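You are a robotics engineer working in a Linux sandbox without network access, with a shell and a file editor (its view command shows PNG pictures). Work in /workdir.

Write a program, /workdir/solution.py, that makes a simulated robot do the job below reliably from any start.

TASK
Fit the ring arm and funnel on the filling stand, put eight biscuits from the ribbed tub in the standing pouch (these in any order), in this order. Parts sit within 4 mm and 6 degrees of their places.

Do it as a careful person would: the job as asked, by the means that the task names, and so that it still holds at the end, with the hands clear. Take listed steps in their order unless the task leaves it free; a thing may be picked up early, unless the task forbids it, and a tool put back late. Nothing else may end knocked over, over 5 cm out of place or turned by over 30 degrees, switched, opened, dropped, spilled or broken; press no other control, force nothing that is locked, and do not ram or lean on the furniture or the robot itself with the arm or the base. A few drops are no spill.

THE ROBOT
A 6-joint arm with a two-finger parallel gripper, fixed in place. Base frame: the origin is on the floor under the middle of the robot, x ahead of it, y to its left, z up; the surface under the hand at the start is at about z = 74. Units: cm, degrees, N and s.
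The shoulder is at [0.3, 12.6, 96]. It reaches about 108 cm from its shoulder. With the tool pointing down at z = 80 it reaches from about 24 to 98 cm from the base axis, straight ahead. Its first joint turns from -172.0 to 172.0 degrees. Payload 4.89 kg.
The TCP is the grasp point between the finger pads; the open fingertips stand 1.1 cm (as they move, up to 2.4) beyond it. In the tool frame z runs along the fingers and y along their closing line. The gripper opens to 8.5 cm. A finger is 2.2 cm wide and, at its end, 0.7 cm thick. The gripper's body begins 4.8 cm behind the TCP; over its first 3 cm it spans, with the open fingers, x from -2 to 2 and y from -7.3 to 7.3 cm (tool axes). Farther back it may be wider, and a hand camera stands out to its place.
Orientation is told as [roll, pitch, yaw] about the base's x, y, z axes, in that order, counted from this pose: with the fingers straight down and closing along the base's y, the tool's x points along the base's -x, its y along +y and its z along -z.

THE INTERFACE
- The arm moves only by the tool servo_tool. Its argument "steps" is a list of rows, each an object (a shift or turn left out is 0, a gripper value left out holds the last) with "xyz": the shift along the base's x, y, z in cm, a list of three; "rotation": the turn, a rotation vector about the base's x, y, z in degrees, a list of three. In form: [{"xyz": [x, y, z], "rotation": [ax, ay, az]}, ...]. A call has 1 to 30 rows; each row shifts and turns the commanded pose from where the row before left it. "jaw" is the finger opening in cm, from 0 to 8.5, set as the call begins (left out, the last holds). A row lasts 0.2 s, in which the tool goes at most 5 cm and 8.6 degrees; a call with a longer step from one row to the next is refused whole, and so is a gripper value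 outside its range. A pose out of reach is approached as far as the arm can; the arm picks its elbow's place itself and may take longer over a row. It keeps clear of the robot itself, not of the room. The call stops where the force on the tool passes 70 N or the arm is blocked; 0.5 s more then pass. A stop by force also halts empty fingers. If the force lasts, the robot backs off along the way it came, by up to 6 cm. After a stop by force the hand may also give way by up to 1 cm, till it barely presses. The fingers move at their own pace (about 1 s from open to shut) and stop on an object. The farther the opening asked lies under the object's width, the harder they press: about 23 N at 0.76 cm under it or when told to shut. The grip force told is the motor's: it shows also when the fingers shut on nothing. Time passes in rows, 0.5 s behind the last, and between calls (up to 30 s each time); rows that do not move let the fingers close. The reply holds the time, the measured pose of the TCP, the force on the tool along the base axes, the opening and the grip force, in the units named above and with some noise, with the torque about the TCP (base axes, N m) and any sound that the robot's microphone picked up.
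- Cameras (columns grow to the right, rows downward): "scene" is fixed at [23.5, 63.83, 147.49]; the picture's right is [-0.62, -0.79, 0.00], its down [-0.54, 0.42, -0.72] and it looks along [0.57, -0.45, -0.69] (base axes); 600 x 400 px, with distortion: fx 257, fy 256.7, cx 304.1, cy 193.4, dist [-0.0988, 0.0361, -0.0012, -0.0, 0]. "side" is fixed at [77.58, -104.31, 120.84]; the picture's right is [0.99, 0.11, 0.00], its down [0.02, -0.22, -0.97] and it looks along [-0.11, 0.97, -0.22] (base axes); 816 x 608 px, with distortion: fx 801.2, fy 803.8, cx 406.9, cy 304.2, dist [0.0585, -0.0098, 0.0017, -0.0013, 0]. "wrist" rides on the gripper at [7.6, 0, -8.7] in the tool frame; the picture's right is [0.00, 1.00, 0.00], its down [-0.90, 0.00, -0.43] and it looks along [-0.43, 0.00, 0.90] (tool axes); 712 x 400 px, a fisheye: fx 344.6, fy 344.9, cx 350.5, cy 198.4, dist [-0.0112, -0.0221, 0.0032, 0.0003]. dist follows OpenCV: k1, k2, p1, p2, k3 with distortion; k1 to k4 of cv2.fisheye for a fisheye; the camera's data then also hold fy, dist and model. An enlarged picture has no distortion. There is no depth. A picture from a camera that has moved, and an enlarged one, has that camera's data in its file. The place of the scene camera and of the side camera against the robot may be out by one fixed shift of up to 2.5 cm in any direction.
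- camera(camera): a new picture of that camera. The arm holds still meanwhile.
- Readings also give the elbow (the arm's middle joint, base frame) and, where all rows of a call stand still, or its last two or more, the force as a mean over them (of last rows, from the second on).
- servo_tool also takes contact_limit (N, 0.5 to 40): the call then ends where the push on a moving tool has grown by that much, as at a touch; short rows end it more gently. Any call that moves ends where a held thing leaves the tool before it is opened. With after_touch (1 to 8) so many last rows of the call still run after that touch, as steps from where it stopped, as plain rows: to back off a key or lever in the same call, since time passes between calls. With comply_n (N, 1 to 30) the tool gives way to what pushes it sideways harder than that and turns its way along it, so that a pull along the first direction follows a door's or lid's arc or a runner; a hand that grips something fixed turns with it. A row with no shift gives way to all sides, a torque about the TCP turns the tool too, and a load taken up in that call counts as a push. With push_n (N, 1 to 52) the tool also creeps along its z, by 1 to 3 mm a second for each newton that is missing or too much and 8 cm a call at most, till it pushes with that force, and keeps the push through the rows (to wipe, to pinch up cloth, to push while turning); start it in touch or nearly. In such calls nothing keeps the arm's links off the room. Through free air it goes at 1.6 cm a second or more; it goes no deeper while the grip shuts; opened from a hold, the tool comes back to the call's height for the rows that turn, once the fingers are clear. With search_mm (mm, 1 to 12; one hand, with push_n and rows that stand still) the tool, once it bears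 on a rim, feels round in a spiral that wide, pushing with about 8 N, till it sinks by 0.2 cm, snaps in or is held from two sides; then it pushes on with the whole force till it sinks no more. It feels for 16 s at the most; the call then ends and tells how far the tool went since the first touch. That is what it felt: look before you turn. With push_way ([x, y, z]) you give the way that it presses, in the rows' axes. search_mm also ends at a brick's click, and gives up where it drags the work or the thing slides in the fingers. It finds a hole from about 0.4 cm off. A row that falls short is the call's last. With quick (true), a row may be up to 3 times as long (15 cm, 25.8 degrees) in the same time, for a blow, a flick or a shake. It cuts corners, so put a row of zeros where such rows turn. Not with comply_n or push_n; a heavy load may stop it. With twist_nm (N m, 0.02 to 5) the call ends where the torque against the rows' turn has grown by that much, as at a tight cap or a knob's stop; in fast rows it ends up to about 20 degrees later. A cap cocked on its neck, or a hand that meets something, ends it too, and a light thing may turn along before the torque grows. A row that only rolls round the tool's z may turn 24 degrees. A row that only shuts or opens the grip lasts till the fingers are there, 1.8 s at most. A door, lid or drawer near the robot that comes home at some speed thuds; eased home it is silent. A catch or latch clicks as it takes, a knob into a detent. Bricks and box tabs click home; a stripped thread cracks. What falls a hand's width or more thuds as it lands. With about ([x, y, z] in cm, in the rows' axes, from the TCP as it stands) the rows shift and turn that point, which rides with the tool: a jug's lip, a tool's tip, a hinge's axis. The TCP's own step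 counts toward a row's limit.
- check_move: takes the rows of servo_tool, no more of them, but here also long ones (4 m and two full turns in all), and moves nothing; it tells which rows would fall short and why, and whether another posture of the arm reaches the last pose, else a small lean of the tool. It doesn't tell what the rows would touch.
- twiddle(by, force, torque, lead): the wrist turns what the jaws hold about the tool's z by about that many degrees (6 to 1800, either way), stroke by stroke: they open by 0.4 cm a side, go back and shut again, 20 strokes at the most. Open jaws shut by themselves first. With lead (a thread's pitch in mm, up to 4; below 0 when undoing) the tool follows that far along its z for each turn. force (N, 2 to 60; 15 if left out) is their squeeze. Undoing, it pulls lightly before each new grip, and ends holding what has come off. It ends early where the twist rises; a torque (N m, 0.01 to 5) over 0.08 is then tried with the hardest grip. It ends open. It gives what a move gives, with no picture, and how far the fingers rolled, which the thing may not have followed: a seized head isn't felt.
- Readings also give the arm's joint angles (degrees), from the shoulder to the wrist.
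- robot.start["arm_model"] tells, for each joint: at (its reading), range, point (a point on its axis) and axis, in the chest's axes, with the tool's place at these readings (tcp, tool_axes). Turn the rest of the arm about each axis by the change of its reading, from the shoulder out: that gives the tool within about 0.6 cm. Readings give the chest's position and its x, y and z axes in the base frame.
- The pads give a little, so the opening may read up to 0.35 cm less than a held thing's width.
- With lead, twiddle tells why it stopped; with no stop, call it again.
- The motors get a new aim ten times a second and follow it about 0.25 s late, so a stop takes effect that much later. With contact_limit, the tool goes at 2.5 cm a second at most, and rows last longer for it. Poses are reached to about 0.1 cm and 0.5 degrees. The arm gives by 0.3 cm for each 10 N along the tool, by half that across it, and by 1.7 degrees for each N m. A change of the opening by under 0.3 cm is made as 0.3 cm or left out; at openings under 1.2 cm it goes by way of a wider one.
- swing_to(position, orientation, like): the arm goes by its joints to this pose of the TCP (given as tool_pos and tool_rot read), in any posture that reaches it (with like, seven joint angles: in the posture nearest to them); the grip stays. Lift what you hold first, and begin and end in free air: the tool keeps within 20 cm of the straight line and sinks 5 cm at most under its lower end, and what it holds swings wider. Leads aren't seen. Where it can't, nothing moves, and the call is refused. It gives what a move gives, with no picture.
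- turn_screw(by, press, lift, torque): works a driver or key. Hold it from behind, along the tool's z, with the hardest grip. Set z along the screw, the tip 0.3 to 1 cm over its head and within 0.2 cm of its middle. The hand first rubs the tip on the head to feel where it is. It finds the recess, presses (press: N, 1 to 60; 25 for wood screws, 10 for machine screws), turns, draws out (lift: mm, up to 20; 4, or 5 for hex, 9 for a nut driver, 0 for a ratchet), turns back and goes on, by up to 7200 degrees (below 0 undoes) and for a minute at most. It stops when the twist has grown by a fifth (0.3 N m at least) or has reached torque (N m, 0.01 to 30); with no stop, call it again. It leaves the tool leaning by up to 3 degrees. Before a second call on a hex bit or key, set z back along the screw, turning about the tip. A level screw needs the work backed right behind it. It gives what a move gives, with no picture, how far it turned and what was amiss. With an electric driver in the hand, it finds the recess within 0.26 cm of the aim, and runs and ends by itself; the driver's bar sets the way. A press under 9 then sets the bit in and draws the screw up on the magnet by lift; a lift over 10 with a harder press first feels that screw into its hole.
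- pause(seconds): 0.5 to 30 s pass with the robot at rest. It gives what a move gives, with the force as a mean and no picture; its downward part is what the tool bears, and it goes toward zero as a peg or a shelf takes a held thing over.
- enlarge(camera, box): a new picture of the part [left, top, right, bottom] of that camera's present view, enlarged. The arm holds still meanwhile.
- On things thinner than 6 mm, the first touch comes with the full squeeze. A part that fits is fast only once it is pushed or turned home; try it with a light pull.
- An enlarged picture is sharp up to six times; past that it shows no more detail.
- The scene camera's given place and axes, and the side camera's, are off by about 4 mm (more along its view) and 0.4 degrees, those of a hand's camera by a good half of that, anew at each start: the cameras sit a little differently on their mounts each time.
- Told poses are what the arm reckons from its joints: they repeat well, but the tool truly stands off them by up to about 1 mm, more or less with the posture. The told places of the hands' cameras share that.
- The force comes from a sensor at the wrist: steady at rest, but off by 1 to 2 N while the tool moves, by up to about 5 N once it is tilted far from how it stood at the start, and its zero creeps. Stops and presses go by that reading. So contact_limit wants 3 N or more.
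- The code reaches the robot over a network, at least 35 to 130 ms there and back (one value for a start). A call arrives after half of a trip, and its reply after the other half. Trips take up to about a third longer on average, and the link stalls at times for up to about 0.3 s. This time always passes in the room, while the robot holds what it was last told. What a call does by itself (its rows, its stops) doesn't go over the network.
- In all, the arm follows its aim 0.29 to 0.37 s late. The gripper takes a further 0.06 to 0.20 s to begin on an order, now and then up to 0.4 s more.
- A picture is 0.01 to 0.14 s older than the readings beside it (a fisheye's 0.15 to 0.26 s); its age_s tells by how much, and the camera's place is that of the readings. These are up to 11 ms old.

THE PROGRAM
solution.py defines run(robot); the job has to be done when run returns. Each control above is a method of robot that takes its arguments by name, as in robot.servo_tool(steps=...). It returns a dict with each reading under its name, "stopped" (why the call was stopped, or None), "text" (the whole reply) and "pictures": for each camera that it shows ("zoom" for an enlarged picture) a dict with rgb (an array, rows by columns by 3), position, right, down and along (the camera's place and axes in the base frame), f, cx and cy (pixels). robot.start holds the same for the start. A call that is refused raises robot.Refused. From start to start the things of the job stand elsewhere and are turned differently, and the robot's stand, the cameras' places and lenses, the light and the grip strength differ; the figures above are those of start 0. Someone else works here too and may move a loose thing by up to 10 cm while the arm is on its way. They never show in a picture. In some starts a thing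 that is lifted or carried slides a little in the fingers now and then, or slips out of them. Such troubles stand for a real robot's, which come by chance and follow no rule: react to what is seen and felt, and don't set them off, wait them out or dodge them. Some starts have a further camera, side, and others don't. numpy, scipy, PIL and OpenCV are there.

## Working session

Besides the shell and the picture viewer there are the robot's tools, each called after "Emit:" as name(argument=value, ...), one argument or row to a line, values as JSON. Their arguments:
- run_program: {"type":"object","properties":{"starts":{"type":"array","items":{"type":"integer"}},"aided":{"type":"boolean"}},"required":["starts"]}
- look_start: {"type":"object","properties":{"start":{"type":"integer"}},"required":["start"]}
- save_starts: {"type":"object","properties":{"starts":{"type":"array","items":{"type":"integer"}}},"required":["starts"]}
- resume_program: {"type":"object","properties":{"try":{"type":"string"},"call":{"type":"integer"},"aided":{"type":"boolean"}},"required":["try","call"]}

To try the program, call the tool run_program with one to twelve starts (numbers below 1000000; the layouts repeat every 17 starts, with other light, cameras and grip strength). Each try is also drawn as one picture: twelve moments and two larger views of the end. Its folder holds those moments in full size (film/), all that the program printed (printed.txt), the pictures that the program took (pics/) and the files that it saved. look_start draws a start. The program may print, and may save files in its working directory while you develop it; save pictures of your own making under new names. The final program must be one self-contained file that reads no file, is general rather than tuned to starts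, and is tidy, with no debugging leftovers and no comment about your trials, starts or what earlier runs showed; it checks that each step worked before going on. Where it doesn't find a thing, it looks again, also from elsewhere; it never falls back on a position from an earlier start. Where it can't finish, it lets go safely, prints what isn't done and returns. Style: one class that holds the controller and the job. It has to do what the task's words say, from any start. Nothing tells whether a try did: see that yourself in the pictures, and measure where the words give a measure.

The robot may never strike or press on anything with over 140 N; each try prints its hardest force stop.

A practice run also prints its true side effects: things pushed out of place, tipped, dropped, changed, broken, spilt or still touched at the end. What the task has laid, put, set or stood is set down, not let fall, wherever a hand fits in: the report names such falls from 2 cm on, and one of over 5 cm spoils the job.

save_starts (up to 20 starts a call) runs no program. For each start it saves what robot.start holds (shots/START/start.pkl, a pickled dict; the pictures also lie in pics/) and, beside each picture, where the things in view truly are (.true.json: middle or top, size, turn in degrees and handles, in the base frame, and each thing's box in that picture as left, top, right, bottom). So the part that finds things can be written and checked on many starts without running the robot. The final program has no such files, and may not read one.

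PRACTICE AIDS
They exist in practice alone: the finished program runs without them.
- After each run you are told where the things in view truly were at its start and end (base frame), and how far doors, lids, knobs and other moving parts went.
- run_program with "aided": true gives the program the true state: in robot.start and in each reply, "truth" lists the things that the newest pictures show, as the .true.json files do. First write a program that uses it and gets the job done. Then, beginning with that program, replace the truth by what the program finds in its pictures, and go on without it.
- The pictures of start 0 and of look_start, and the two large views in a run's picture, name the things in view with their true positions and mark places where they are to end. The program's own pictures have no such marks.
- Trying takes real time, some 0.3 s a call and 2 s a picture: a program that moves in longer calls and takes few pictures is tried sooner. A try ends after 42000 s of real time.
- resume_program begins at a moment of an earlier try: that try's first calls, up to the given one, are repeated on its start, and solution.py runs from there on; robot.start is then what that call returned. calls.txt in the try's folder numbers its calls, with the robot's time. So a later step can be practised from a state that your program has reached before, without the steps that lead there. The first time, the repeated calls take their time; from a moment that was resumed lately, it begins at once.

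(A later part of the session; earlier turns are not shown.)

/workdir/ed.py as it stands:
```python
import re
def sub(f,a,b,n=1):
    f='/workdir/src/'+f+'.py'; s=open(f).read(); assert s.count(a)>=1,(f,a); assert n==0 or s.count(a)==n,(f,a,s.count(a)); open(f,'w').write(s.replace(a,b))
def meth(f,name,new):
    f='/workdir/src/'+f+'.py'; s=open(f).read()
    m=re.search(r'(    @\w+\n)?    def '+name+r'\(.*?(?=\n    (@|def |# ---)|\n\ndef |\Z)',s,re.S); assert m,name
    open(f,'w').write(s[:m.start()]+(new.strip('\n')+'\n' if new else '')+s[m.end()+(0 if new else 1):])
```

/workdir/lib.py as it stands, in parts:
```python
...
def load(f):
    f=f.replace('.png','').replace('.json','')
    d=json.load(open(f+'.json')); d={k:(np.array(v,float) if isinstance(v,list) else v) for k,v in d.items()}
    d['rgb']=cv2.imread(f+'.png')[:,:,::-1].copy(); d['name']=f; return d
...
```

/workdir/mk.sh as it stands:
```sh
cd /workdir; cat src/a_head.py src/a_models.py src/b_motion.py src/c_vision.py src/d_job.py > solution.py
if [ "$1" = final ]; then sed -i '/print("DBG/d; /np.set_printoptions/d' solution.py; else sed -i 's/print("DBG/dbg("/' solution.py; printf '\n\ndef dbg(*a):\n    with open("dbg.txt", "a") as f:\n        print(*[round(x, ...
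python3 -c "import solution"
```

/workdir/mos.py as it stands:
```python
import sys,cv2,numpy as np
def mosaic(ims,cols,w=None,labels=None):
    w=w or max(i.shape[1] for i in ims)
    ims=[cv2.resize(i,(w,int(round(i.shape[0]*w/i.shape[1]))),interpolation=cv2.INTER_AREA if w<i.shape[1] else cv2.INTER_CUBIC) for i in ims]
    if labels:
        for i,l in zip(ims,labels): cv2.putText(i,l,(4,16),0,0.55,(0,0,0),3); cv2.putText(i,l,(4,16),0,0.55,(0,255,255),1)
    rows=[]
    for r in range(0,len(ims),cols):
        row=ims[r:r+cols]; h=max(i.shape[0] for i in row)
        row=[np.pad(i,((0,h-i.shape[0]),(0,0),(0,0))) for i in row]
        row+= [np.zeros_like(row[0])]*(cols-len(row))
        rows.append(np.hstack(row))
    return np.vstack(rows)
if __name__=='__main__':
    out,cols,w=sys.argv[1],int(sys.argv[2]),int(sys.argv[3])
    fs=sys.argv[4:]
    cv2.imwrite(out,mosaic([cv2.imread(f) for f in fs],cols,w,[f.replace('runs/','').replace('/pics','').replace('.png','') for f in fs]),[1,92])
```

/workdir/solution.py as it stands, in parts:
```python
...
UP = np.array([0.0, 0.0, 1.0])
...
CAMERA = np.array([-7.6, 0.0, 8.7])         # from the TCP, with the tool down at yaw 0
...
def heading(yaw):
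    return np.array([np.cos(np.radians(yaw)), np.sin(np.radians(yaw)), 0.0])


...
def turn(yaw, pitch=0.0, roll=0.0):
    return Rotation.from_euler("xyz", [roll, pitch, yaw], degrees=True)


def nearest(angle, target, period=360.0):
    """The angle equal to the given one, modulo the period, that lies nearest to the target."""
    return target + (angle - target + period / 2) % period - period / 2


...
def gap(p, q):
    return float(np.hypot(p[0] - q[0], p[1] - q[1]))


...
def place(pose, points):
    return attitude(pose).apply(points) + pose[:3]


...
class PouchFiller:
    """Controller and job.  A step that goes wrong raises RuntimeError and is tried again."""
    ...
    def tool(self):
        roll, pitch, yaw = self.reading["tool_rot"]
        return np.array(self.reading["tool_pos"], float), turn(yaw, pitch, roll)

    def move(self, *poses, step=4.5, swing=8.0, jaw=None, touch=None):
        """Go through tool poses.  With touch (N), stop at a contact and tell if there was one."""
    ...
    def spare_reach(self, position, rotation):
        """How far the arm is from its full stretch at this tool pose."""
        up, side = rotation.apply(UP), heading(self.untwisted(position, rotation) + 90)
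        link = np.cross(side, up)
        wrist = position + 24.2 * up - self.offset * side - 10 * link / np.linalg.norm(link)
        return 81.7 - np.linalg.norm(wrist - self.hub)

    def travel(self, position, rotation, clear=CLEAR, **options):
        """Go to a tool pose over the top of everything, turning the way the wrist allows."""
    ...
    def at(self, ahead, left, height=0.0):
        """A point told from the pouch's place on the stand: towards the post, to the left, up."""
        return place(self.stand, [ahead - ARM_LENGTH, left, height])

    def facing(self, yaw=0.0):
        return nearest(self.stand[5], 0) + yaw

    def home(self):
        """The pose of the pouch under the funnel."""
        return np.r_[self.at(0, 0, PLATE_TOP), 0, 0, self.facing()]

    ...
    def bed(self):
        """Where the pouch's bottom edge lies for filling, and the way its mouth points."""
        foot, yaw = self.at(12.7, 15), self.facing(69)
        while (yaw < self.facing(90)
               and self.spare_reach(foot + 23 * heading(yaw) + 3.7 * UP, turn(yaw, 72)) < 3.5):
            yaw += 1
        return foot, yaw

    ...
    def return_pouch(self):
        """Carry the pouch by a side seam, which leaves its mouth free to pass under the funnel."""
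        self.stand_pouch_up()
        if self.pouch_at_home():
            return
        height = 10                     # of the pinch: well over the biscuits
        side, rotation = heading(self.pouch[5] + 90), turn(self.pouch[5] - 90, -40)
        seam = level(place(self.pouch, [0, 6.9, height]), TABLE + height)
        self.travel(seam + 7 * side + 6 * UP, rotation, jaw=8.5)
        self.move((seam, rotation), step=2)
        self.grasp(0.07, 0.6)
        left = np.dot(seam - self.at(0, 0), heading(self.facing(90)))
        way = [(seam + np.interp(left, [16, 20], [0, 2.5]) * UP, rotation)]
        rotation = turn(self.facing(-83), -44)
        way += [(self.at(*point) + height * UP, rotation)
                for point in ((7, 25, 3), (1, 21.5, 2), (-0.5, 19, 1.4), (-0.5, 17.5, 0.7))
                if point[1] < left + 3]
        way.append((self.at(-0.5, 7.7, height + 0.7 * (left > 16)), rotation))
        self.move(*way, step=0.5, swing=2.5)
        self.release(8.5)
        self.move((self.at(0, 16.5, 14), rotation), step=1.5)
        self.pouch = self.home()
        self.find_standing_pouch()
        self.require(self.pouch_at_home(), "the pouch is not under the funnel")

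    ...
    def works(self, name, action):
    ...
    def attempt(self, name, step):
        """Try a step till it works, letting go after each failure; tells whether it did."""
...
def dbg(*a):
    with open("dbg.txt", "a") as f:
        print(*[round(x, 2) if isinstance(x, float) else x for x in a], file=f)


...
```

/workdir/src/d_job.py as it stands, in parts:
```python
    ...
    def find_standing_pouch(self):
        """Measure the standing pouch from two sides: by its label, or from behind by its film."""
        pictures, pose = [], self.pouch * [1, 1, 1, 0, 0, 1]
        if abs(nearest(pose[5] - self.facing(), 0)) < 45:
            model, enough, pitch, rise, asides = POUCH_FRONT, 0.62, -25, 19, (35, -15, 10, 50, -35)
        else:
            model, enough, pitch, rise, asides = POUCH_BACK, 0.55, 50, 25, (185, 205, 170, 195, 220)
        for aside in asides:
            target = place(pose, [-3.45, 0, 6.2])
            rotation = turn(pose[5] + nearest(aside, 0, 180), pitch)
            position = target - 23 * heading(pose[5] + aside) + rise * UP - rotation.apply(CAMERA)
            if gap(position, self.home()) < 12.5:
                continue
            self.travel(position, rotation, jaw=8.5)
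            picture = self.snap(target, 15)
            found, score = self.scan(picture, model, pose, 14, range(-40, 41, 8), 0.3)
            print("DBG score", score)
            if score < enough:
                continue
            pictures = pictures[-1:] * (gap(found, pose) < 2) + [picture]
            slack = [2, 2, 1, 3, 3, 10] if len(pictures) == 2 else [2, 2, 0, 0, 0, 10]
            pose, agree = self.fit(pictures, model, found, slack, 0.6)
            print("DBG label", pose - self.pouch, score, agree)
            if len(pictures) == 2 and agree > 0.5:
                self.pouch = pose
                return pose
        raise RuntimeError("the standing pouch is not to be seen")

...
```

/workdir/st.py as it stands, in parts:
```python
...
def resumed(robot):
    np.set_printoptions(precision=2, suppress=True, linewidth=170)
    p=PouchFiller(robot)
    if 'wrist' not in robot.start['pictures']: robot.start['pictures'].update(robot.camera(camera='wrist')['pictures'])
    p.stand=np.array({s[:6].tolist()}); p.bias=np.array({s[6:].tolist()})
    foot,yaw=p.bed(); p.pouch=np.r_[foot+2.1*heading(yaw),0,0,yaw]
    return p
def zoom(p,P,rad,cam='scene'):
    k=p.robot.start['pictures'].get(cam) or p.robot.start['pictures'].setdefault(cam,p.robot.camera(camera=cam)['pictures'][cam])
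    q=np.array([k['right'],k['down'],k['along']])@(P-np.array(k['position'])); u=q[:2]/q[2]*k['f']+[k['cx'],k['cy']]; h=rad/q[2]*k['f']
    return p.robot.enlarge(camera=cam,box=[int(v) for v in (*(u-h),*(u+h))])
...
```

Emit:
resume_program(
  try="090_start114",
  call=359,
  aided=true,
)

```text
start 114: the program ran to its end; ended at 746 s after 55 calls; force stops 0; side effects: none; picture: runs/091_start114/film.png
truly, at the start (base frame, cm): ring arm middle [48.3, 25.9, 76.5], turned 94.0 degrees; wide funnel middle [66.9, 46.8, 78.3], turned 155.0 degrees; biscuit middle [84.8, 0.6, 76.4], turned -59.0 degrees; standing pouch middle [71.4, 16.3, 82.0]; biscuit middle [81.3, -1.2, 76.3], turned -59.0 degrees; biscuit middle [84.1, -6.4, 76.3], turned -70.0 degrees; biscuit middle [94.6, -0.5, 76.3], turned -70.0 degrees; biscuit middle [91.8, 4.5, 76.4], turned -59.0 degrees; biscuit middle [91.5, -3.1, 76.3], turned -59.0 degrees; biscuit middle [88.0, -5.1, 76.3], turned -59.0 degrees; biscuit middle [87.8, 3.3, 76.3], turned -70.0 degrees; ring rest middle [50.5, 24.8, 75.0], turned -47.0 degrees
truly, at the end (base frame, cm): ring arm middle [73.3, 18.1, 95.2], turned -45.0 degrees; wide funnel middle [71.6, 16.2, 95.2], turned 153.0 degrees; biscuit middle [73.4, 18.4, 77.0], turned -32.0 degrees; standing pouch middle [71.9, 17.1, 82.1]; biscuit middle [73.9, 15.4, 75.2], turned 66.0 degrees; biscuit middle [70.5, 18.0, 75.9], turned -43.0 degrees; biscuit middle [70.2, 18.5, 75.2], turned -42.0 degrees; biscuit middle [73.3, 16.0, 75.8], turned -57.0 degrees; biscuit middle [72.3, 15.7, 76.4], turned -40.0 degrees; biscuit middle [69.6, 18.3, 76.6], turned -70.0 degrees; biscuit middle [70.0, 18.1, 77.3], turned -87.0 degrees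; ring rest middle [50.5, 24.8, 75.0], turned -47.0 degrees; ribbed tub middle [88.3, -1.0, 75.1], turned -61.0 degrees; leaflet middle [98.2, 26.7, 87.3], turned -42.0 degrees
truly, parts that move: light switch rocker turns from -7 (shut) to 7 (open) degrees: 7 at the start, 7 to 7 on the way, 7 at the end
pouch [ 69.1   36.94  74.09  -0.34  -1.4  128.4 ] [([69.1, 36.8, 81.2], None, None, None)]
grasp 0.16 22.8
0 [62.79, 31.9, 84.63] [0.5, -2.4, 1.8] 0.16 22.6 None
6 [61.57, 31.33, 84.85] [-0.4, -3.0, 1.9] 0.16 22.7 None
12 [60.46, 30.73, 85.1] [-1.1, -3.5, 1.9] 0.16 22.6 None
18 [59.17, 30.16, 85.25] [-1.2, -4.3, 2.2] 0.16 23.1 None
24 [58.01, 29.54, 85.44] [-2.2, -4.6, 2.0] 0.16 23.0 None
0 [58.72, 28.28, 84.7] [-2.3, -4.7, 2.4] 0.16 22.7 None
6 [60.75, 26.2, 84.7] [-3.2, -4.0, 2.6] 0.16 22.3 None
12 [62.84, 24.11, 84.69] [-3.0, -4.2, 2.4] 0.16 22.6 None
18 [64.98, 21.97, 84.76] [-2.7, -4.3, 2.4] 0.16 22.9 None
24 [65.71, 21.26, 84.73] [-2.6, -4.5, 1.5] 0.16 23.0 None
[([71.9, 17.1, 82.1], None, None, None)]
```

```bash
cd /workdir && F=$(ls runs/091_start114/pics/*.png | tail -28 | grep -v scene | sed -n '1,4p;11,14p'); python3 mos.py m.jpg 4 320 $F; cat > h_ret2.py <<'EOF'
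def run(robot):
    p=resumed(robot); gr=p.grasp
    def grasp(a,b):
        try: gr(a,b)
        finally: print('pouch',p.pouch,'grasp',p.reading['grip_width'],p.reading['finger_force'])
    p.grasp=grasp
    print(p.attempt('x',p.return_pouch),p.pouch)
EOF
sh mk.sh; python3 st.py 090_start114 71.4 16.3; cat h_ret2.py >> solution.py
```

```text
[77.934 22.768 74.     0.     0.    45.137  0.063  0.155  0.85   0.163 -0.084 -0.036] 1.0
```

View /workdir/m.jpg

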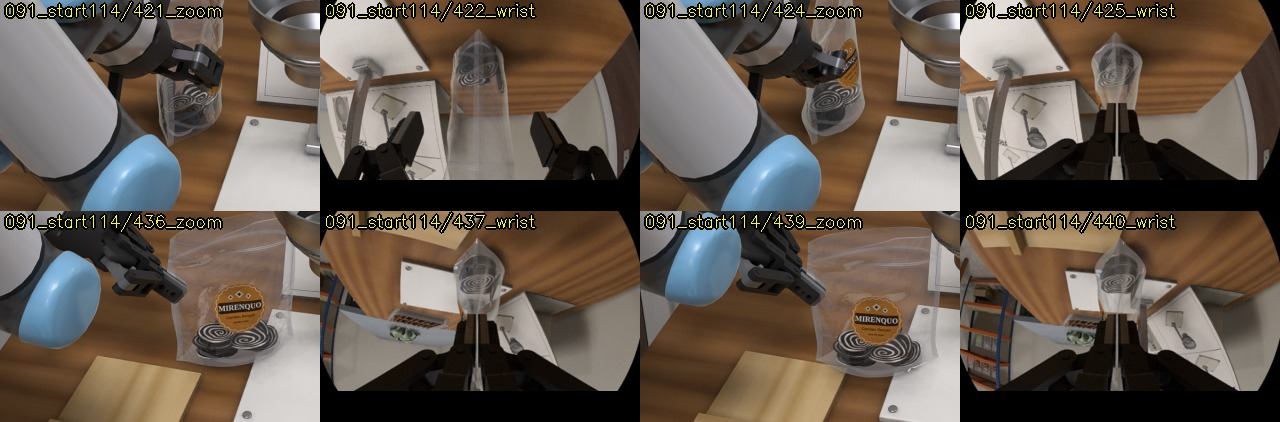

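Emit:
resume_program(
  try="090_start114",
  call=359,
)

```text
start 114: the program ran to its end; ended at 738 s after 20 calls; force stops 0; side effects: none; picture: runs/092_start114/film.png
truly, at the start (base frame, cm): ring arm middle [48.3, 25.9, 76.5], turned 94.0 degrees; wide funnel middle [66.9, 46.8, 78.3], turned 155.0 degrees; biscuit middle [84.8, 0.6, 76.4], turned -59.0 degrees; standing pouch middle [71.4, 16.3, 82.0]; biscuit middle [81.3, -1.2, 76.3], turned -59.0 degrees; biscuit middle [84.1, -6.4, 76.3], turned -70.0 degrees; biscuit middle [94.6, -0.5, 76.3], turned -70.0 degrees; biscuit middle [91.8, 4.5, 76.4], turned -59.0 degrees; biscuit middle [91.5, -3.1, 76.3], turned -59.0 degrees; biscuit middle [88.0, -5.1, 76.3], turned -59.0 degrees; biscuit middle [87.8, 3.3, 76.3], turned -70.0 degrees; ring rest middle [50.5, 24.8, 75.0], turned -47.0 degrees
truly, at the end (base frame, cm): ring arm middle [73.3, 18.1, 95.2], turned -45.0 degrees; wide funnel middle [71.6, 16.2, 95.2], turned 153.0 degrees; biscuit middle [73.5, 18.4, 76.9], turned -32.0 degrees; standing pouch middle [71.9, 17.1, 82.1]; biscuit middle [73.9, 15.4, 75.2], turned 70.0 degrees; biscuit middle [70.5, 18.1, 75.9], turned -45.0 degrees; biscuit middle [70.2, 18.5, 75.2], turned -44.0 degrees; biscuit middle [73.2, 16.1, 75.8], turned -53.0 degrees; biscuit middle [72.3, 15.8, 76.4], turned -41.0 degrees; biscuit middle [69.7, 18.5, 76.6], turned -72.0 degrees; biscuit middle [70.0, 18.3, 77.3], turned -93.0 degrees; ring rest middle [50.5, 24.8, 75.0], turned -47.0 degrees; ribbed tub middle [88.3, -1.0, 75.1], turned -61.0 degrees; leaflet middle [98.2, 26.7, 87.3], turned -42.0 degrees
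truly, parts that move: light switch rocker turns from -7 (shut) to 7 (open) degrees: 7 at the start, 7 to 7 on the way, 7 at the end
pouch [ 69.1   36.96  74.12  -0.34  -1.74 128.45] grasp 0.16 22.5
True [72.27 17.62 74.92  4.54  1.49 47.  ]
```

```bash
cd /workdir && sh mk.sh; python3 st.py 090_start114 71.4 16.3; cat >> solution.py <<'EOF'
def run(robot):
    p=resumed(robot); r=p.reading; print(r['tool_pos'],r['tool_rot'],r['grip_width'],r['finger_force'],r['contact_force'])
    def shot(): zoom(p,p.tool[0]-3*UP,9,'scene'); robot.camera(camera='wrist')
    shot()
    seam,rotation=p.tool; height=10
    left = np.dot(seam - p.at(0, 0), heading(p.facing(90))); print(left, np.dot(seam - p.at(0, 0), heading(p.facing())))
    way = [(seam + np.interp(left, [16, 20], [0, 2.5]) * UP, rotation)]
    rotation = turn(p.facing(-83), -44)
    way += [(p.at(*point) + height * UP, rotation) for point in ((7, 25, 3), (1, 21.5, 2), (-0.5, 19, 1.4), (-0.5, 17.5, 0.7)) if point[1] < left + 3]
    way.append((p.at(-0.5, 7.7, height + 0.7 * (left > 16)), rotation))
    p.works('x',lambda:p.move(*way, step=0.5, swing=2.5)); r=p.reading; print(r['tool_pos'],r['tool_rot'],r['grip_width'],r['finger_force'],r['contact_force']); shot()
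EOF
grep -h "label" runs/086_*/dbg.txt | wc -l; python3 - <<'EOF'
import glob,re
for d in sorted(glob.glob('/workdir/runs/071_*')+glob.glob('/workdir/runs/086_*')):
    t=open(d+'/dbg.txt').read(); t=t[t.index('step put the pouch back'):]
    st=eval(t.split('\n')[1][7:]); print(round(st['pouch'][5]),re.findall(r'grasp (.*)',t),end='; ')
EOF
```

```text
[77.934 22.768 74.     0.     0.    45.137  0.063  0.155  0.85   0.163 -0.084 -0.036] 1.0
120
129 ['0.17 27.9']; 131 ['0.16 20.5']; 112 ['0.16 26.9']; 124 ['0.16 36.6']; 116 ['0.17 20.7']; 122 ['0.16 26.2']; 130 ['0.16 21.5']; 120 ['0.16 35.0']; 124 ['0.15 39.2']; 119 ['0.14 43.5']; 128 ['0.16 36.3']; 121 ['0.16 20.8']; 125 ['0.17 21.6']; 108 ['0.17 33.5']; 122 ['0.15 39.5']; 122 ['0.15 34.3']; 124 ['0.17 36.1']; 129 ['0.15 37.8']; 130 ['0.15 41.4']; 130 ['0.16 34.9']; 125 ['0.14 44.1']; 121 ['0.16 41.8']; 131 ['0.15 30.3']; 123 ['0.16 33.7']; 
```

Emit:
resume_program(
  try="090_start114",
  call=368,
)

```text
start 114: the program ran to its end; ended at 717 s after 7 calls; force stops 0; side effects: fill pouch was pushed out of place; picture: runs/093_start114/film.png
truly, at the start (base frame, cm): ring arm middle [48.3, 25.9, 76.5], turned 94.0 degrees; wide funnel middle [66.9, 46.8, 78.3], turned 155.0 degrees; biscuit middle [84.8, 0.6, 76.4], turned -59.0 degrees; standing pouch middle [71.4, 16.3, 82.0]; biscuit middle [81.3, -1.2, 76.3], turned -59.0 degrees; biscuit middle [84.1, -6.4, 76.3], turned -70.0 degrees; biscuit middle [94.6, -0.5, 76.3], turned -70.0 degrees; biscuit middle [91.8, 4.5, 76.4], turned -59.0 degrees; biscuit middle [91.5, -3.1, 76.3], turned -59.0 degrees; biscuit middle [88.0, -5.1, 76.3], turned -59.0 degrees; biscuit middle [87.8, 3.3, 76.3], turned -70.0 degrees;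 ring rest middle [50.5, 24.8, 75.0], turned -47.0 degrees
truly, at the end (base frame, cm): ring arm middle [73.3, 18.1, 95.2], turned -45.0 degrees; wide funnel middle [71.6, 16.2, 95.2], turned 153.0 degrees; biscuit middle [67.7, 36.3, 76.3], turned 36.0 degrees; standing pouch middle [68.4, 35.1, 81.7]; biscuit middle [70.1, 35.0, 74.5], turned 136.0 degrees; biscuit middle [66.5, 33.4, 75.4], turned 20.0 degrees; biscuit middle [66.1, 33.0, 74.7], turned 19.0 degrees; biscuit middle [69.2, 34.8, 75.1], turned 14.0 degrees; biscuit middle [69.8, 34.8, 75.9], turned 27.0 degrees; biscuit middle [65.8, 33.2, 76.1], turned -5.0 degrees; biscuit middle [66.1, 33.4, 76.8], turned -28.0 degrees; ring rest middle [50.5, 24.8, 75.0], turned -47.0 degrees; leaflet middle [98.2, 26.7, 87.3], turned -42.0 degrees; ribbed tub middle [88.3, -1.0, 75.1], turned -61.0 degrees
truly, parts that move: light switch rocker turns from -7 (shut) to 7 (open) degrees: 7 at the start, 7 to 7 on the way, 7 at the end
[63.85, 32.35, 84.04] [0.4, -40.0, 38.5] 0.16 22.7 [1.1, -1.8, 1.9]
16.74173586291449 6.037045433611455
Trouble (x): stopped in row 21: the held thing left the tool; the commanded pose is now the measured one
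[59.96, 30.29, 85.15] [-0.9, -42.8, -9.3] 0.0 19.0 [-1.6, -4.0, 2.5]
```

```bash
cd /workdir && F=$(ls runs/093_start114/pics/*.png | tail -5 | grep -v scene|tail -4); python3 mos.py m.jpg 2 520 $F
```

```text
(no output)
```

View /workdir/m.jpg

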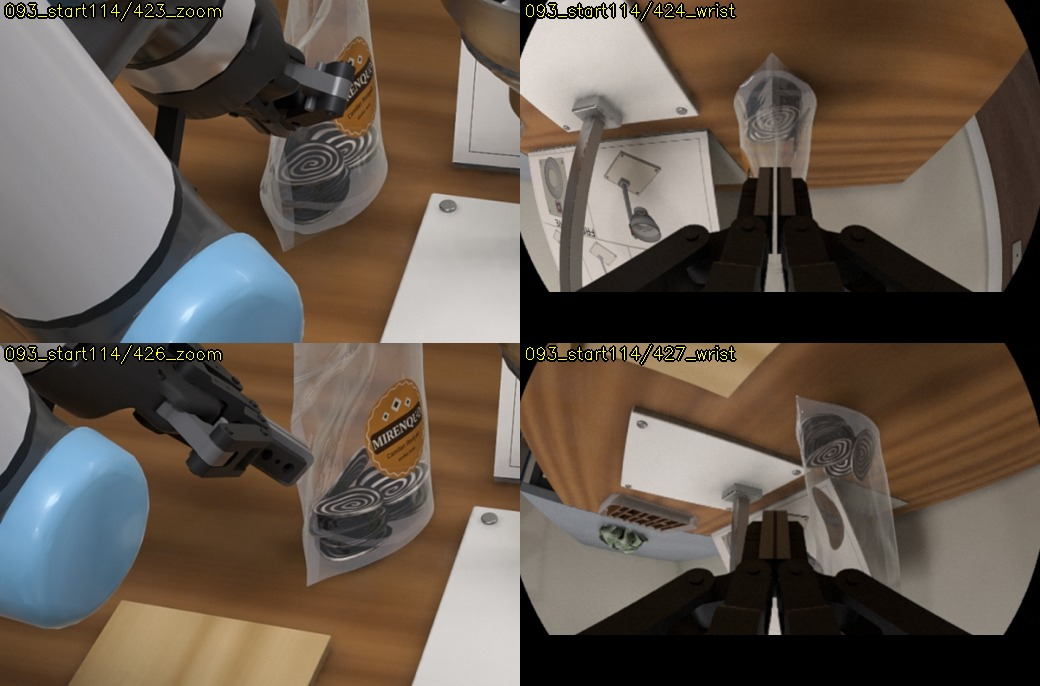

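```bash
cd /workdir && python3 - <<'EOF'
from ed import *
sub('d_job','''        left = np.dot(seam - self.at(0, 0), heading(self.facing(90)))
        way = [(seam + np.interp(left, [16, 20], [0, 2.5]) * UP, rotation)]
''','''        away = gap(self.pouch, self.home())
        way = [(seam + np.interp(away, [9, 13], [0, 2.5]) * UP, rotation)]
''')
sub('d_job','if point[1] < left + 3]','if point[1] < away + 10]')
sub('d_job','height + 0.7 * (left > 16))','height + 0.7 * (away > 9))')
EOF
python3 - <<'EOF'
import glob,re,numpy as np
import subprocess; subprocess.run('sh mk.sh',shell=True)
from solution import *
for d in sorted(glob.glob('/workdir/runs/071_*')+glob.glob('/workdir/runs/086_*')):
    t=open(d+'/dbg.txt').read(); t=t[t.index('step put the pouch back'):]
    st=eval(t.split('\n')[1][7:]); S=np.array(st['stand']); P=np.array(st['pouch'])
    q=turn(-S[5]).apply(place(P,[0,6.9,10])-place(S,[-9.18,0,0]))
    # far end's sweep on the first leg to (7,25)
    s=np.linspace(0,1,21); g=q[:2]+np.outer(s,[7,25]-q[:2]); an=np.radians(P[5]-90-45+s*(-83-(P[5]-135))); f=g+13.3*np.c_[np.cos(an),np.sin(an)]
    print(np.round(q[:2],1),round(np.linalg.norm(f-[15,10],axis=1).min(),1),end='; ')
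EOF
echo; sed -n '335,395p' runs/090_start110/calls.txt | awk '{printf "%s %s %s; ",$1,$2,substr($4,1,3)}'
```

```text
[ 5.9 17.8] 1.6; [ 6.2 17.1] 1.5; [ 7.  19.4] 1.5; [ 6.4 18.4] 1.7; [ 6.9 19.3] 1.7; [ 6.3 17.7] 1.3; [ 6. 17.] 1.4; [ 6.5 18.8] 1.7; [ 6.2 17.7] 1.4; [ 6.2 18. ] 1.3; [ 6.  17.1] 1.3; [ 6.  17.9] 1.4; [ 5.9 17.3] 1.3; [ 7.3 19.7] 1.4; [ 6.4 18.2] 1.5; [ 6.2 17.5] 1.3; [ 6.1 17.5] 1.4; [ 6.4 18.2] 1.8; [ 5.7 16.5] 1.2; [ 5.8 16.7] 1.3; [ 5.9 16.1] 0.8; [ 6.3 17.8] 1.3; [ 6.2 16.9] 1.4; [ 6.3 18. ] 1.5; 
335 642.6 cam; 336 644.5 ser; 337 645.6 pau; 338 645.6 cam; 339 648.9 ser; 340 650.0 pau; 341 650.0 enl; 342 652.5 ser; 343 653.6 pau; 344 653.7 cam; 345 657.0 ser; 346 658.0 pau; 347 658.1 cam; 348 660.8 ser; 349 661.9 pau; 350 662.0 cam; 351 665.1 ser; 352 666.2 pau; 353 666.2 enl; 354 669.1 ser; 355 670.2 pau; 356 670.2 enl; 357 672.0 ser; 358 673.8 ser; 359 674.9 ser; 360 676.9 ser; 361 678.9 ser; 362 679.8 ser; 363 680.9 ser; 364 684.2 ser; 365 685.3 pau; 366 685.4 enl; 367 686.8 ser; 368 687.9 pau; 369 687.9 enl; 370 690.1 ser; 371 691.2 pau; 372 691.3 enl; 373 693.8 ser; 374 694.9 pau; 375 695.0 enl; 376 700.8 ser; 377 702.5 ser; 378 704.8 ser; 379 711.5 ser; 380 716.4 ser; 381 718.5 ser; 382 720.6 ser; 383 725.5 ser; 384 726.6 pau; 385 726.7 enl; 386 729.3 ser; 387 730.4 pau; 388 730.5 enl; 389 734.1 ser; 390 735.1 pau; 391 735.2 enl; 392 738.5 ser; 393 739.6 pau; 394 739.6 enl; 395 742.2 ser; 
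```

```bash
cd /workdir && python3 - <<'EOF'
from ed import *
sub('d_job','((7, 25, 3), (1, 21.5, 2)','((5, 27, 3), (1, 21.5, 2)')
EOF
sh mk.sh; cat > t11.py <<'EOF'
from solution import *
import pickle
class R: start=pickle.load(open('shots/8/start.pkl','rb'))
p=PouchFiller(R)
def mv(*poses,**k):
    a,ra=p.tool; m=[]
    for b,rb in poses:
        tw=(rb*ra.inv()).as_rotvec()
        m.append(round(min(p.spare_reach(a+(b-a)*s,Rotation.from_rotvec(tw*s)*ra) for s in np.linspace(0,1,11)),1)); a,ra=b,rb
    p.reading={'tool_pos':a,'tool_rot':ra.as_euler('xyz',degrees=True)}; print(m,end=' ')
p.move=mv
for home in ((78.5,16.3),(75,19.8),(71.4,23.3)):
  p.stand=np.r_[np.array([*home,74])+9.18*heading(45),0,0,45]; foot,yaw=p.bed()
  for dy in (0,10):
    pose=np.r_[foot+2.1*heading(yaw),0,0,yaw+dy]; print('\n',home,yaw+dy)
    for aside in (185,205,170,220):
        target=place(pose,[-3.45,0,6.2]); rot=turn(pose[5]+nearest(aside,0,180),50)
        print('|',aside,end=' ');p.travel(target-23*heading(pose[5]+aside)+25*UP-rot.apply(CAMERA),rot)
        p.travel(place(pose,[0,13.9,16]),turn(pose[5]-90,-40))
EOF
python3 t11.py
```

```text
 (78.5, 16.3) 124.0
| 185 [np.float64(31.3), np.float64(29.7), np.float64(7.9), np.float64(7.9)] [np.float64(7.9), np.float64(7.9), np.float64(36.6)] | 205 [np.float64(36.6), np.float64(22.1), np.float64(22.1)] [np.float64(22.1), np.float64(22.1), np.float64(36.6)] | 170 [np.float64(36.6), np.float64(2.5), np.float64(0.0)] [np.float64(0.0), np.float64(2.5), np.float64(36.6)] | 220 [np.float64(36.6), np.float64(19.1), np.float64(19.1), np.float64(31.6)] [np.float64(31.6), np.float64(19.1), np.float64(19.1), np.float64(36.6)] 
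 (78.5, 16.3) 134.0
| 185 [np.float64(36.6), np.float64(14.6), np.float64(14.6)] [np.float64(14.6), np.float64(14.6), np.float64(35.3)] | 205 [np.float64(35.3), np.float64(27.3), np.float64(28.1)] [np.float64(28.1), np.float64(27.3), np.float64(35.3)] | 170 [np.float64(35.3), np.float64(3.8), np.float64(3.8)] [np.float64(3.8), np.float64(3.8), np.float64(35.3)] | 220 [np.float64(35.3), np.float64(19.8), np.float64(19.8), np.float64(36.6)] [np.float64(36.6), np.float64(19.8), np.float64(19.8), np.float64(35.3)] 
 (75, 19.8) 127.0
| 185 [np.float64(35.3), np.float64(8.8), np.float64(8.8)] [np.float64(8.8), np.float64(8.8), np.float64(37.9)] | 205 [np.float64(37.9), np.float64(23.0), np.float64(23.0)] [np.float64(23.0), np.float64(23.0), np.float64(37.9)] | 170 [np.float64(37.9), np.float64(2.4), np.float64(1.0)] [np.float64(1.0), np.float64(2.4), np.float64(37.9)] | 220 [np.float64(37.9), np.float64(20.3), np.float64(20.3), np.float64(32.6)] [np.float64(32.6), np.float64(20.3), np.float64(20.3), np.float64(37.9)] 
 (75, 19.8) 137.0
| 185 [np.float64(37.9), np.float64(15.4), np.float64(15.4)] [np.float64(15.4), np.float64(15.4), np.float64(36.7)] | 205 [np.float64(36.7), np.float64(28.3), np.float64(29.0)] [np.float64(29.0), np.float64(28.3), np.float64(36.7)] | 170 [np.float64(36.7), np.float64(4.6), np.float64(4.6)] [np.float64(4.6), np.float64(4.6), np.float64(36.7)] | 220 [np.float64(36.7), np.float64(21.0), np.float64(21.0), np.float64(37.6)] [np.float64(37.6), np.float64(21.0), np.float64(21.0), np.float64(36.7)] 
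 (71.4, 23.3) 129.0
| 185 [np.float64(36.7), np.float64(8.6), np.float64(8.6)] [np.float64(8.6), np.float64(8.6), np.float64(39.0)] | 205 [np.float64(39.0), np.float64(22.9), np.float64(22.9)] [np.float64(22.9), np.float64(22.9), np.float64(39.0)] | 170 [np.float64(39.0), np.float64(2.4), np.float64(0.9)] [np.float64(0.9), np.float64(2.4), np.float64(39.0)] | 220 [np.float64(39.0), np.float64(21.1), np.float64(21.1), np.float64(32.7)] [np.float64(32.7), np.float64(21.1), np.float64(21.1), np.float64(39.0)] 
 (71.4, 23.3) 139.0
| 185 [np.float64(39.0), np.float64(15.3), np.float64(15.3)] [np.float64(15.3), np.float64(15.3), np.float64(38.0)] | 205 [np.float64(38.0), np.float64(28.5), np.float64(29.0)] [np.float64(29.0), np.float64(28.5), np.float64(38.0)] | 170 [np.float64(38.0), np.float64(4.5), np.float64(4.5)] [np.float64(4.5), np.float64(4.5), np.float64(38.0)] | 220 [np.float64(38.0), np.float64(21.9), np.float64(21.9), np.float64(37.9)] [np.float64(37.9), np.float64(21.9), np.float64(21.9), np.float64(38.0)] 
```

```bash
cd /workdir && python3 - <<'EOF'
from ed import *
sub('d_job','            if gap(position, self.home()) < 12.5:\n','            if gap(position, self.home()) < 12.5 or self.spare_reach(position, rotation) < 2:\n')
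EOF
sh mk.sh; python3 st.py 090_start114 71.4 16.3; cat >> solution.py <<'EOF'
def run(robot):
    p=resumed(robot); p.opening=0; p.pouch=np.array([69.1,36.96,74.12,-0.34,-1.74,128.45])
    def shot(): zoom(p,p.at(5,14,6),15,'scene')
    mv,tv=p.move,p.travel
    p.stand_pouch_up=p.travel=p.move=lambda *a,**k:None
    def grasp(a,b): p.move,p.travel=mv,tv; p.trail=[p.tool]
    p.grasp=grasp
    class R:
        def __getattr__(s,k): return getattr(robot,k)
        def servo_tool(s,steps,**k):
            if not p.trail: return robot.servo_tool(steps=steps,**k)
            for i in range(0,len(steps),15):
                r=robot.servo_tool(steps=steps[i:i+15],**k); shot()
                if r['stopped']: break
            return r
    p.robot=R()
    print(p.works('x',p.return_pouch),p.pouch)
EOF
sed -n '/def return_pouch/,/the biscuits$/p' src/d_job.py | head -3
```

```text
[77.934 22.768 74.     0.     0.    45.137  0.063  0.155  0.85   0.163 -0.084 -0.036] 1.0
    def return_pouch(self):
        """Carry the pouch by a side seam, which leaves its mouth free to pass under the funnel."""
        self.stand_pouch_up()
```

Emit:
resume_program(
  try="090_start114",
  call=368,
)

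```text
start 114: the program ran to its end; ended at 716 s after 4 calls; force stops 0; side effects: fill pouch was pushed out of place; fill pouch is still touched; picture: runs/094_start114/film.png
truly, at the start (base frame, cm): ring arm middle [48.3, 25.9, 76.5], turned 94.0 degrees; wide funnel middle [66.9, 46.8, 78.3], turned 155.0 degrees; biscuit middle [84.8, 0.6, 76.4], turned -59.0 degrees; standing pouch middle [71.4, 16.3, 82.0]; biscuit middle [81.3, -1.2, 76.3], turned -59.0 degrees; biscuit middle [84.1, -6.4, 76.3], turned -70.0 degrees; biscuit middle [94.6, -0.5, 76.3], turned -70.0 degrees; biscuit middle [91.8, 4.5, 76.4], turned -59.0 degrees; biscuit middle [91.5, -3.1, 76.3], turned -59.0 degrees; biscuit middle [88.0, -5.1, 76.3], turned -59.0 degrees; biscuit middle [87.8, 3.3, 76.3], turned -70.0 degrees; ring rest middle [50.5, 24.8, 75.0], turned -47.0 degrees
truly, at the end (base frame, cm): ring arm middle [73.3, 18.1, 95.2], turned -45.0 degrees; wide funnel middle [71.6, 16.2, 95.2], turned 153.0 degrees; biscuit middle [68.7, 38.2, 76.7], turned 47.0 degrees; standing pouch middle [69.6, 37.1, 82.0]; biscuit middle [71.2, 37.6, 74.8], turned 147.0 degrees; biscuit middle [68.0, 35.2, 75.7], turned 33.0 degrees; biscuit middle [67.5, 34.7, 75.0], turned 33.0 degrees; biscuit middle [70.5, 37.1, 75.4], turned 22.0 degrees; biscuit middle [70.7, 36.8, 76.2], turned 37.0 degrees; biscuit middle [67.3, 34.7, 76.4], turned 9.0 degrees; biscuit middle [67.7, 35.1, 77.1], turned -16.0 degrees; ring rest middle [50.5, 24.8, 75.0], turned -47.0 degrees; leaflet middle [98.2, 26.7, 87.3], turned -42.0 degrees; ribbed tub middle [88.3, -1.0, 75.1], turned -61.0 degrees
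Trouble (x): stopped in row 15: the held thing left the tool; the commanded pose is now the measured one
False [ 69.1   36.96  74.12  -0.34  -1.74 128.45]
```

```bash
cd /workdir && d=$(ls -d runs/*_start114 | tail -1); python3 mos.py m.jpg 3 330 $(ls $d/pics/*zoom.png | tail -8 | head -6)
```

```text
(no output)
```

View /workdir/m.jpg

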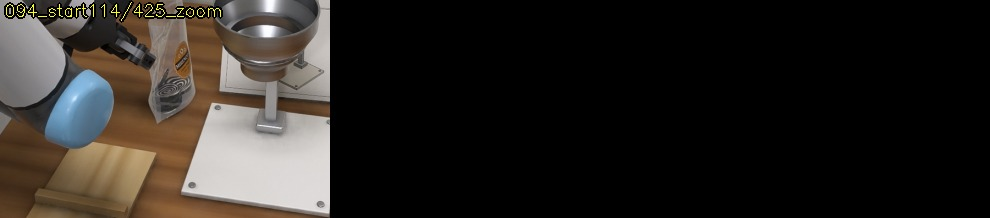

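```bash
cd /workdir; ls; wc -l src/*.py final_090.py; cat mk.sh; cat st.py; cat h_ret2.py
```

```text
c.sh
cal.pkl
cal3.npy
e1.py
e2.py
e3.py
e4.py
e5.py
e6.py
e7.py
e8.py
ed.py
explib.py
f.sh
final_072.py
final_090.py
g.sh
h_funnel.py
h_ret.py
h_ret2.py
ik.py
j.sh
k.sh
lib.py
m.jpg
m1.py
m2.py
m3.py
m4.py
mk.sh
mos.py
pics
r.sh
rect.py
res.py
runs
s.sh
shots
solution.py
src
src_v33
src_v61
src_v71
src_v72
st.py
st28.py
st30.py
st32.py
st33.py
st35.py
st42.py
start0
state.py
t1.py
t10.py
t11.py
t2.py
t3.py
t4.py
t5.py
t6.py
t7.py
t8.py
t9.py
v
vt.py
    75 src/a_head.py
    72 src/a_models.py
   142 src/b_motion.py
   127 src/c_vision.py
   685 src/d_job.py
  1075 final_090.py
  2176 total
cd /workdir; cat src/a_head.py src/a_models.py src/b_motion.py src/c_vision.py src/d_job.py > solution.py
if [ "$1" = final ]; then sed -i '/print("DBG/d; /np.set_printoptions/d' solution.py; else sed -i 's/print("DBG/dbg("/' solution.py; printf '\n\ndef dbg(*a):\n    with open("dbg.txt", "a") as f:\n        print(*[round(x, 2) if isinstance(x, float) else x for x in a], file=f)\n' >> solution.py; fi
python3 -c "import solution"
"""st.py RUN: appends resumed() with stand and bias refitted from that run's pictures"""
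import sys,glob,lib
from solution import *
p=PouchFiller.__new__(PouchFiller); p.bias=np.zeros(6)
Z=sorted(glob.glob('runs/%s/pics/*zoom.png'%sys.argv[1]))[:4]
x,y=float(sys.argv[2]),float(sys.argv[3])
s,a=max((p.fit([lib.load(f) for f in Z[k:k+2]],STAND,np.r_[np.array([x,y,74])+9.18*heading(45),0,0,45],[2,2,0,0,0,10],0.8,True) for k in (0,1)),key=lambda r:r[1])
print(s,a)
open('solution.py','a').write(f"""

def resumed(robot):
    np.set_printoptions(precision=2, suppress=True, linewidth=170)
    p=PouchFiller(robot)
    if 'wrist' not in robot.start['pictures']: robot.start['pictures'].update(robot.camera(camera='wrist')['pictures'])
    p.stand=np.array({s[:6].tolist()}); p.bias=np.array({s[6:].tolist()})
    foot,yaw=p.bed(); p.pouch=np.r_[foot+2.1*heading(yaw),0,0,yaw]
    return p
def zoom(p,P,rad,cam='scene'):
    k=p.robot.start['pictures'].get(cam) or p.robot.start['pictures'].setdefault(cam,p.robot.camera(camera=cam)['pictures'][cam])
    q=np.array([k['right'],k['down'],k['along']])@(P-np.array(k['position'])); u=q[:2]/q[2]*k['f']+[k['cx'],k['cy']]; h=rad/q[2]*k['f']
    return p.robot.enlarge(camera=cam,box=[int(v) for v in (*(u-h),*(u+h))])
""")
def run(robot):
    p=resumed(robot); gr=p.grasp
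    def grasp(a,b):
        try: gr(a,b)
        finally: print('pouch',p.pouch,'grasp',p.reading['grip_width'],p.reading['finger_force'])
    p.grasp=grasp
    print(p.attempt('x',p.return_pouch),p.pouch)
```

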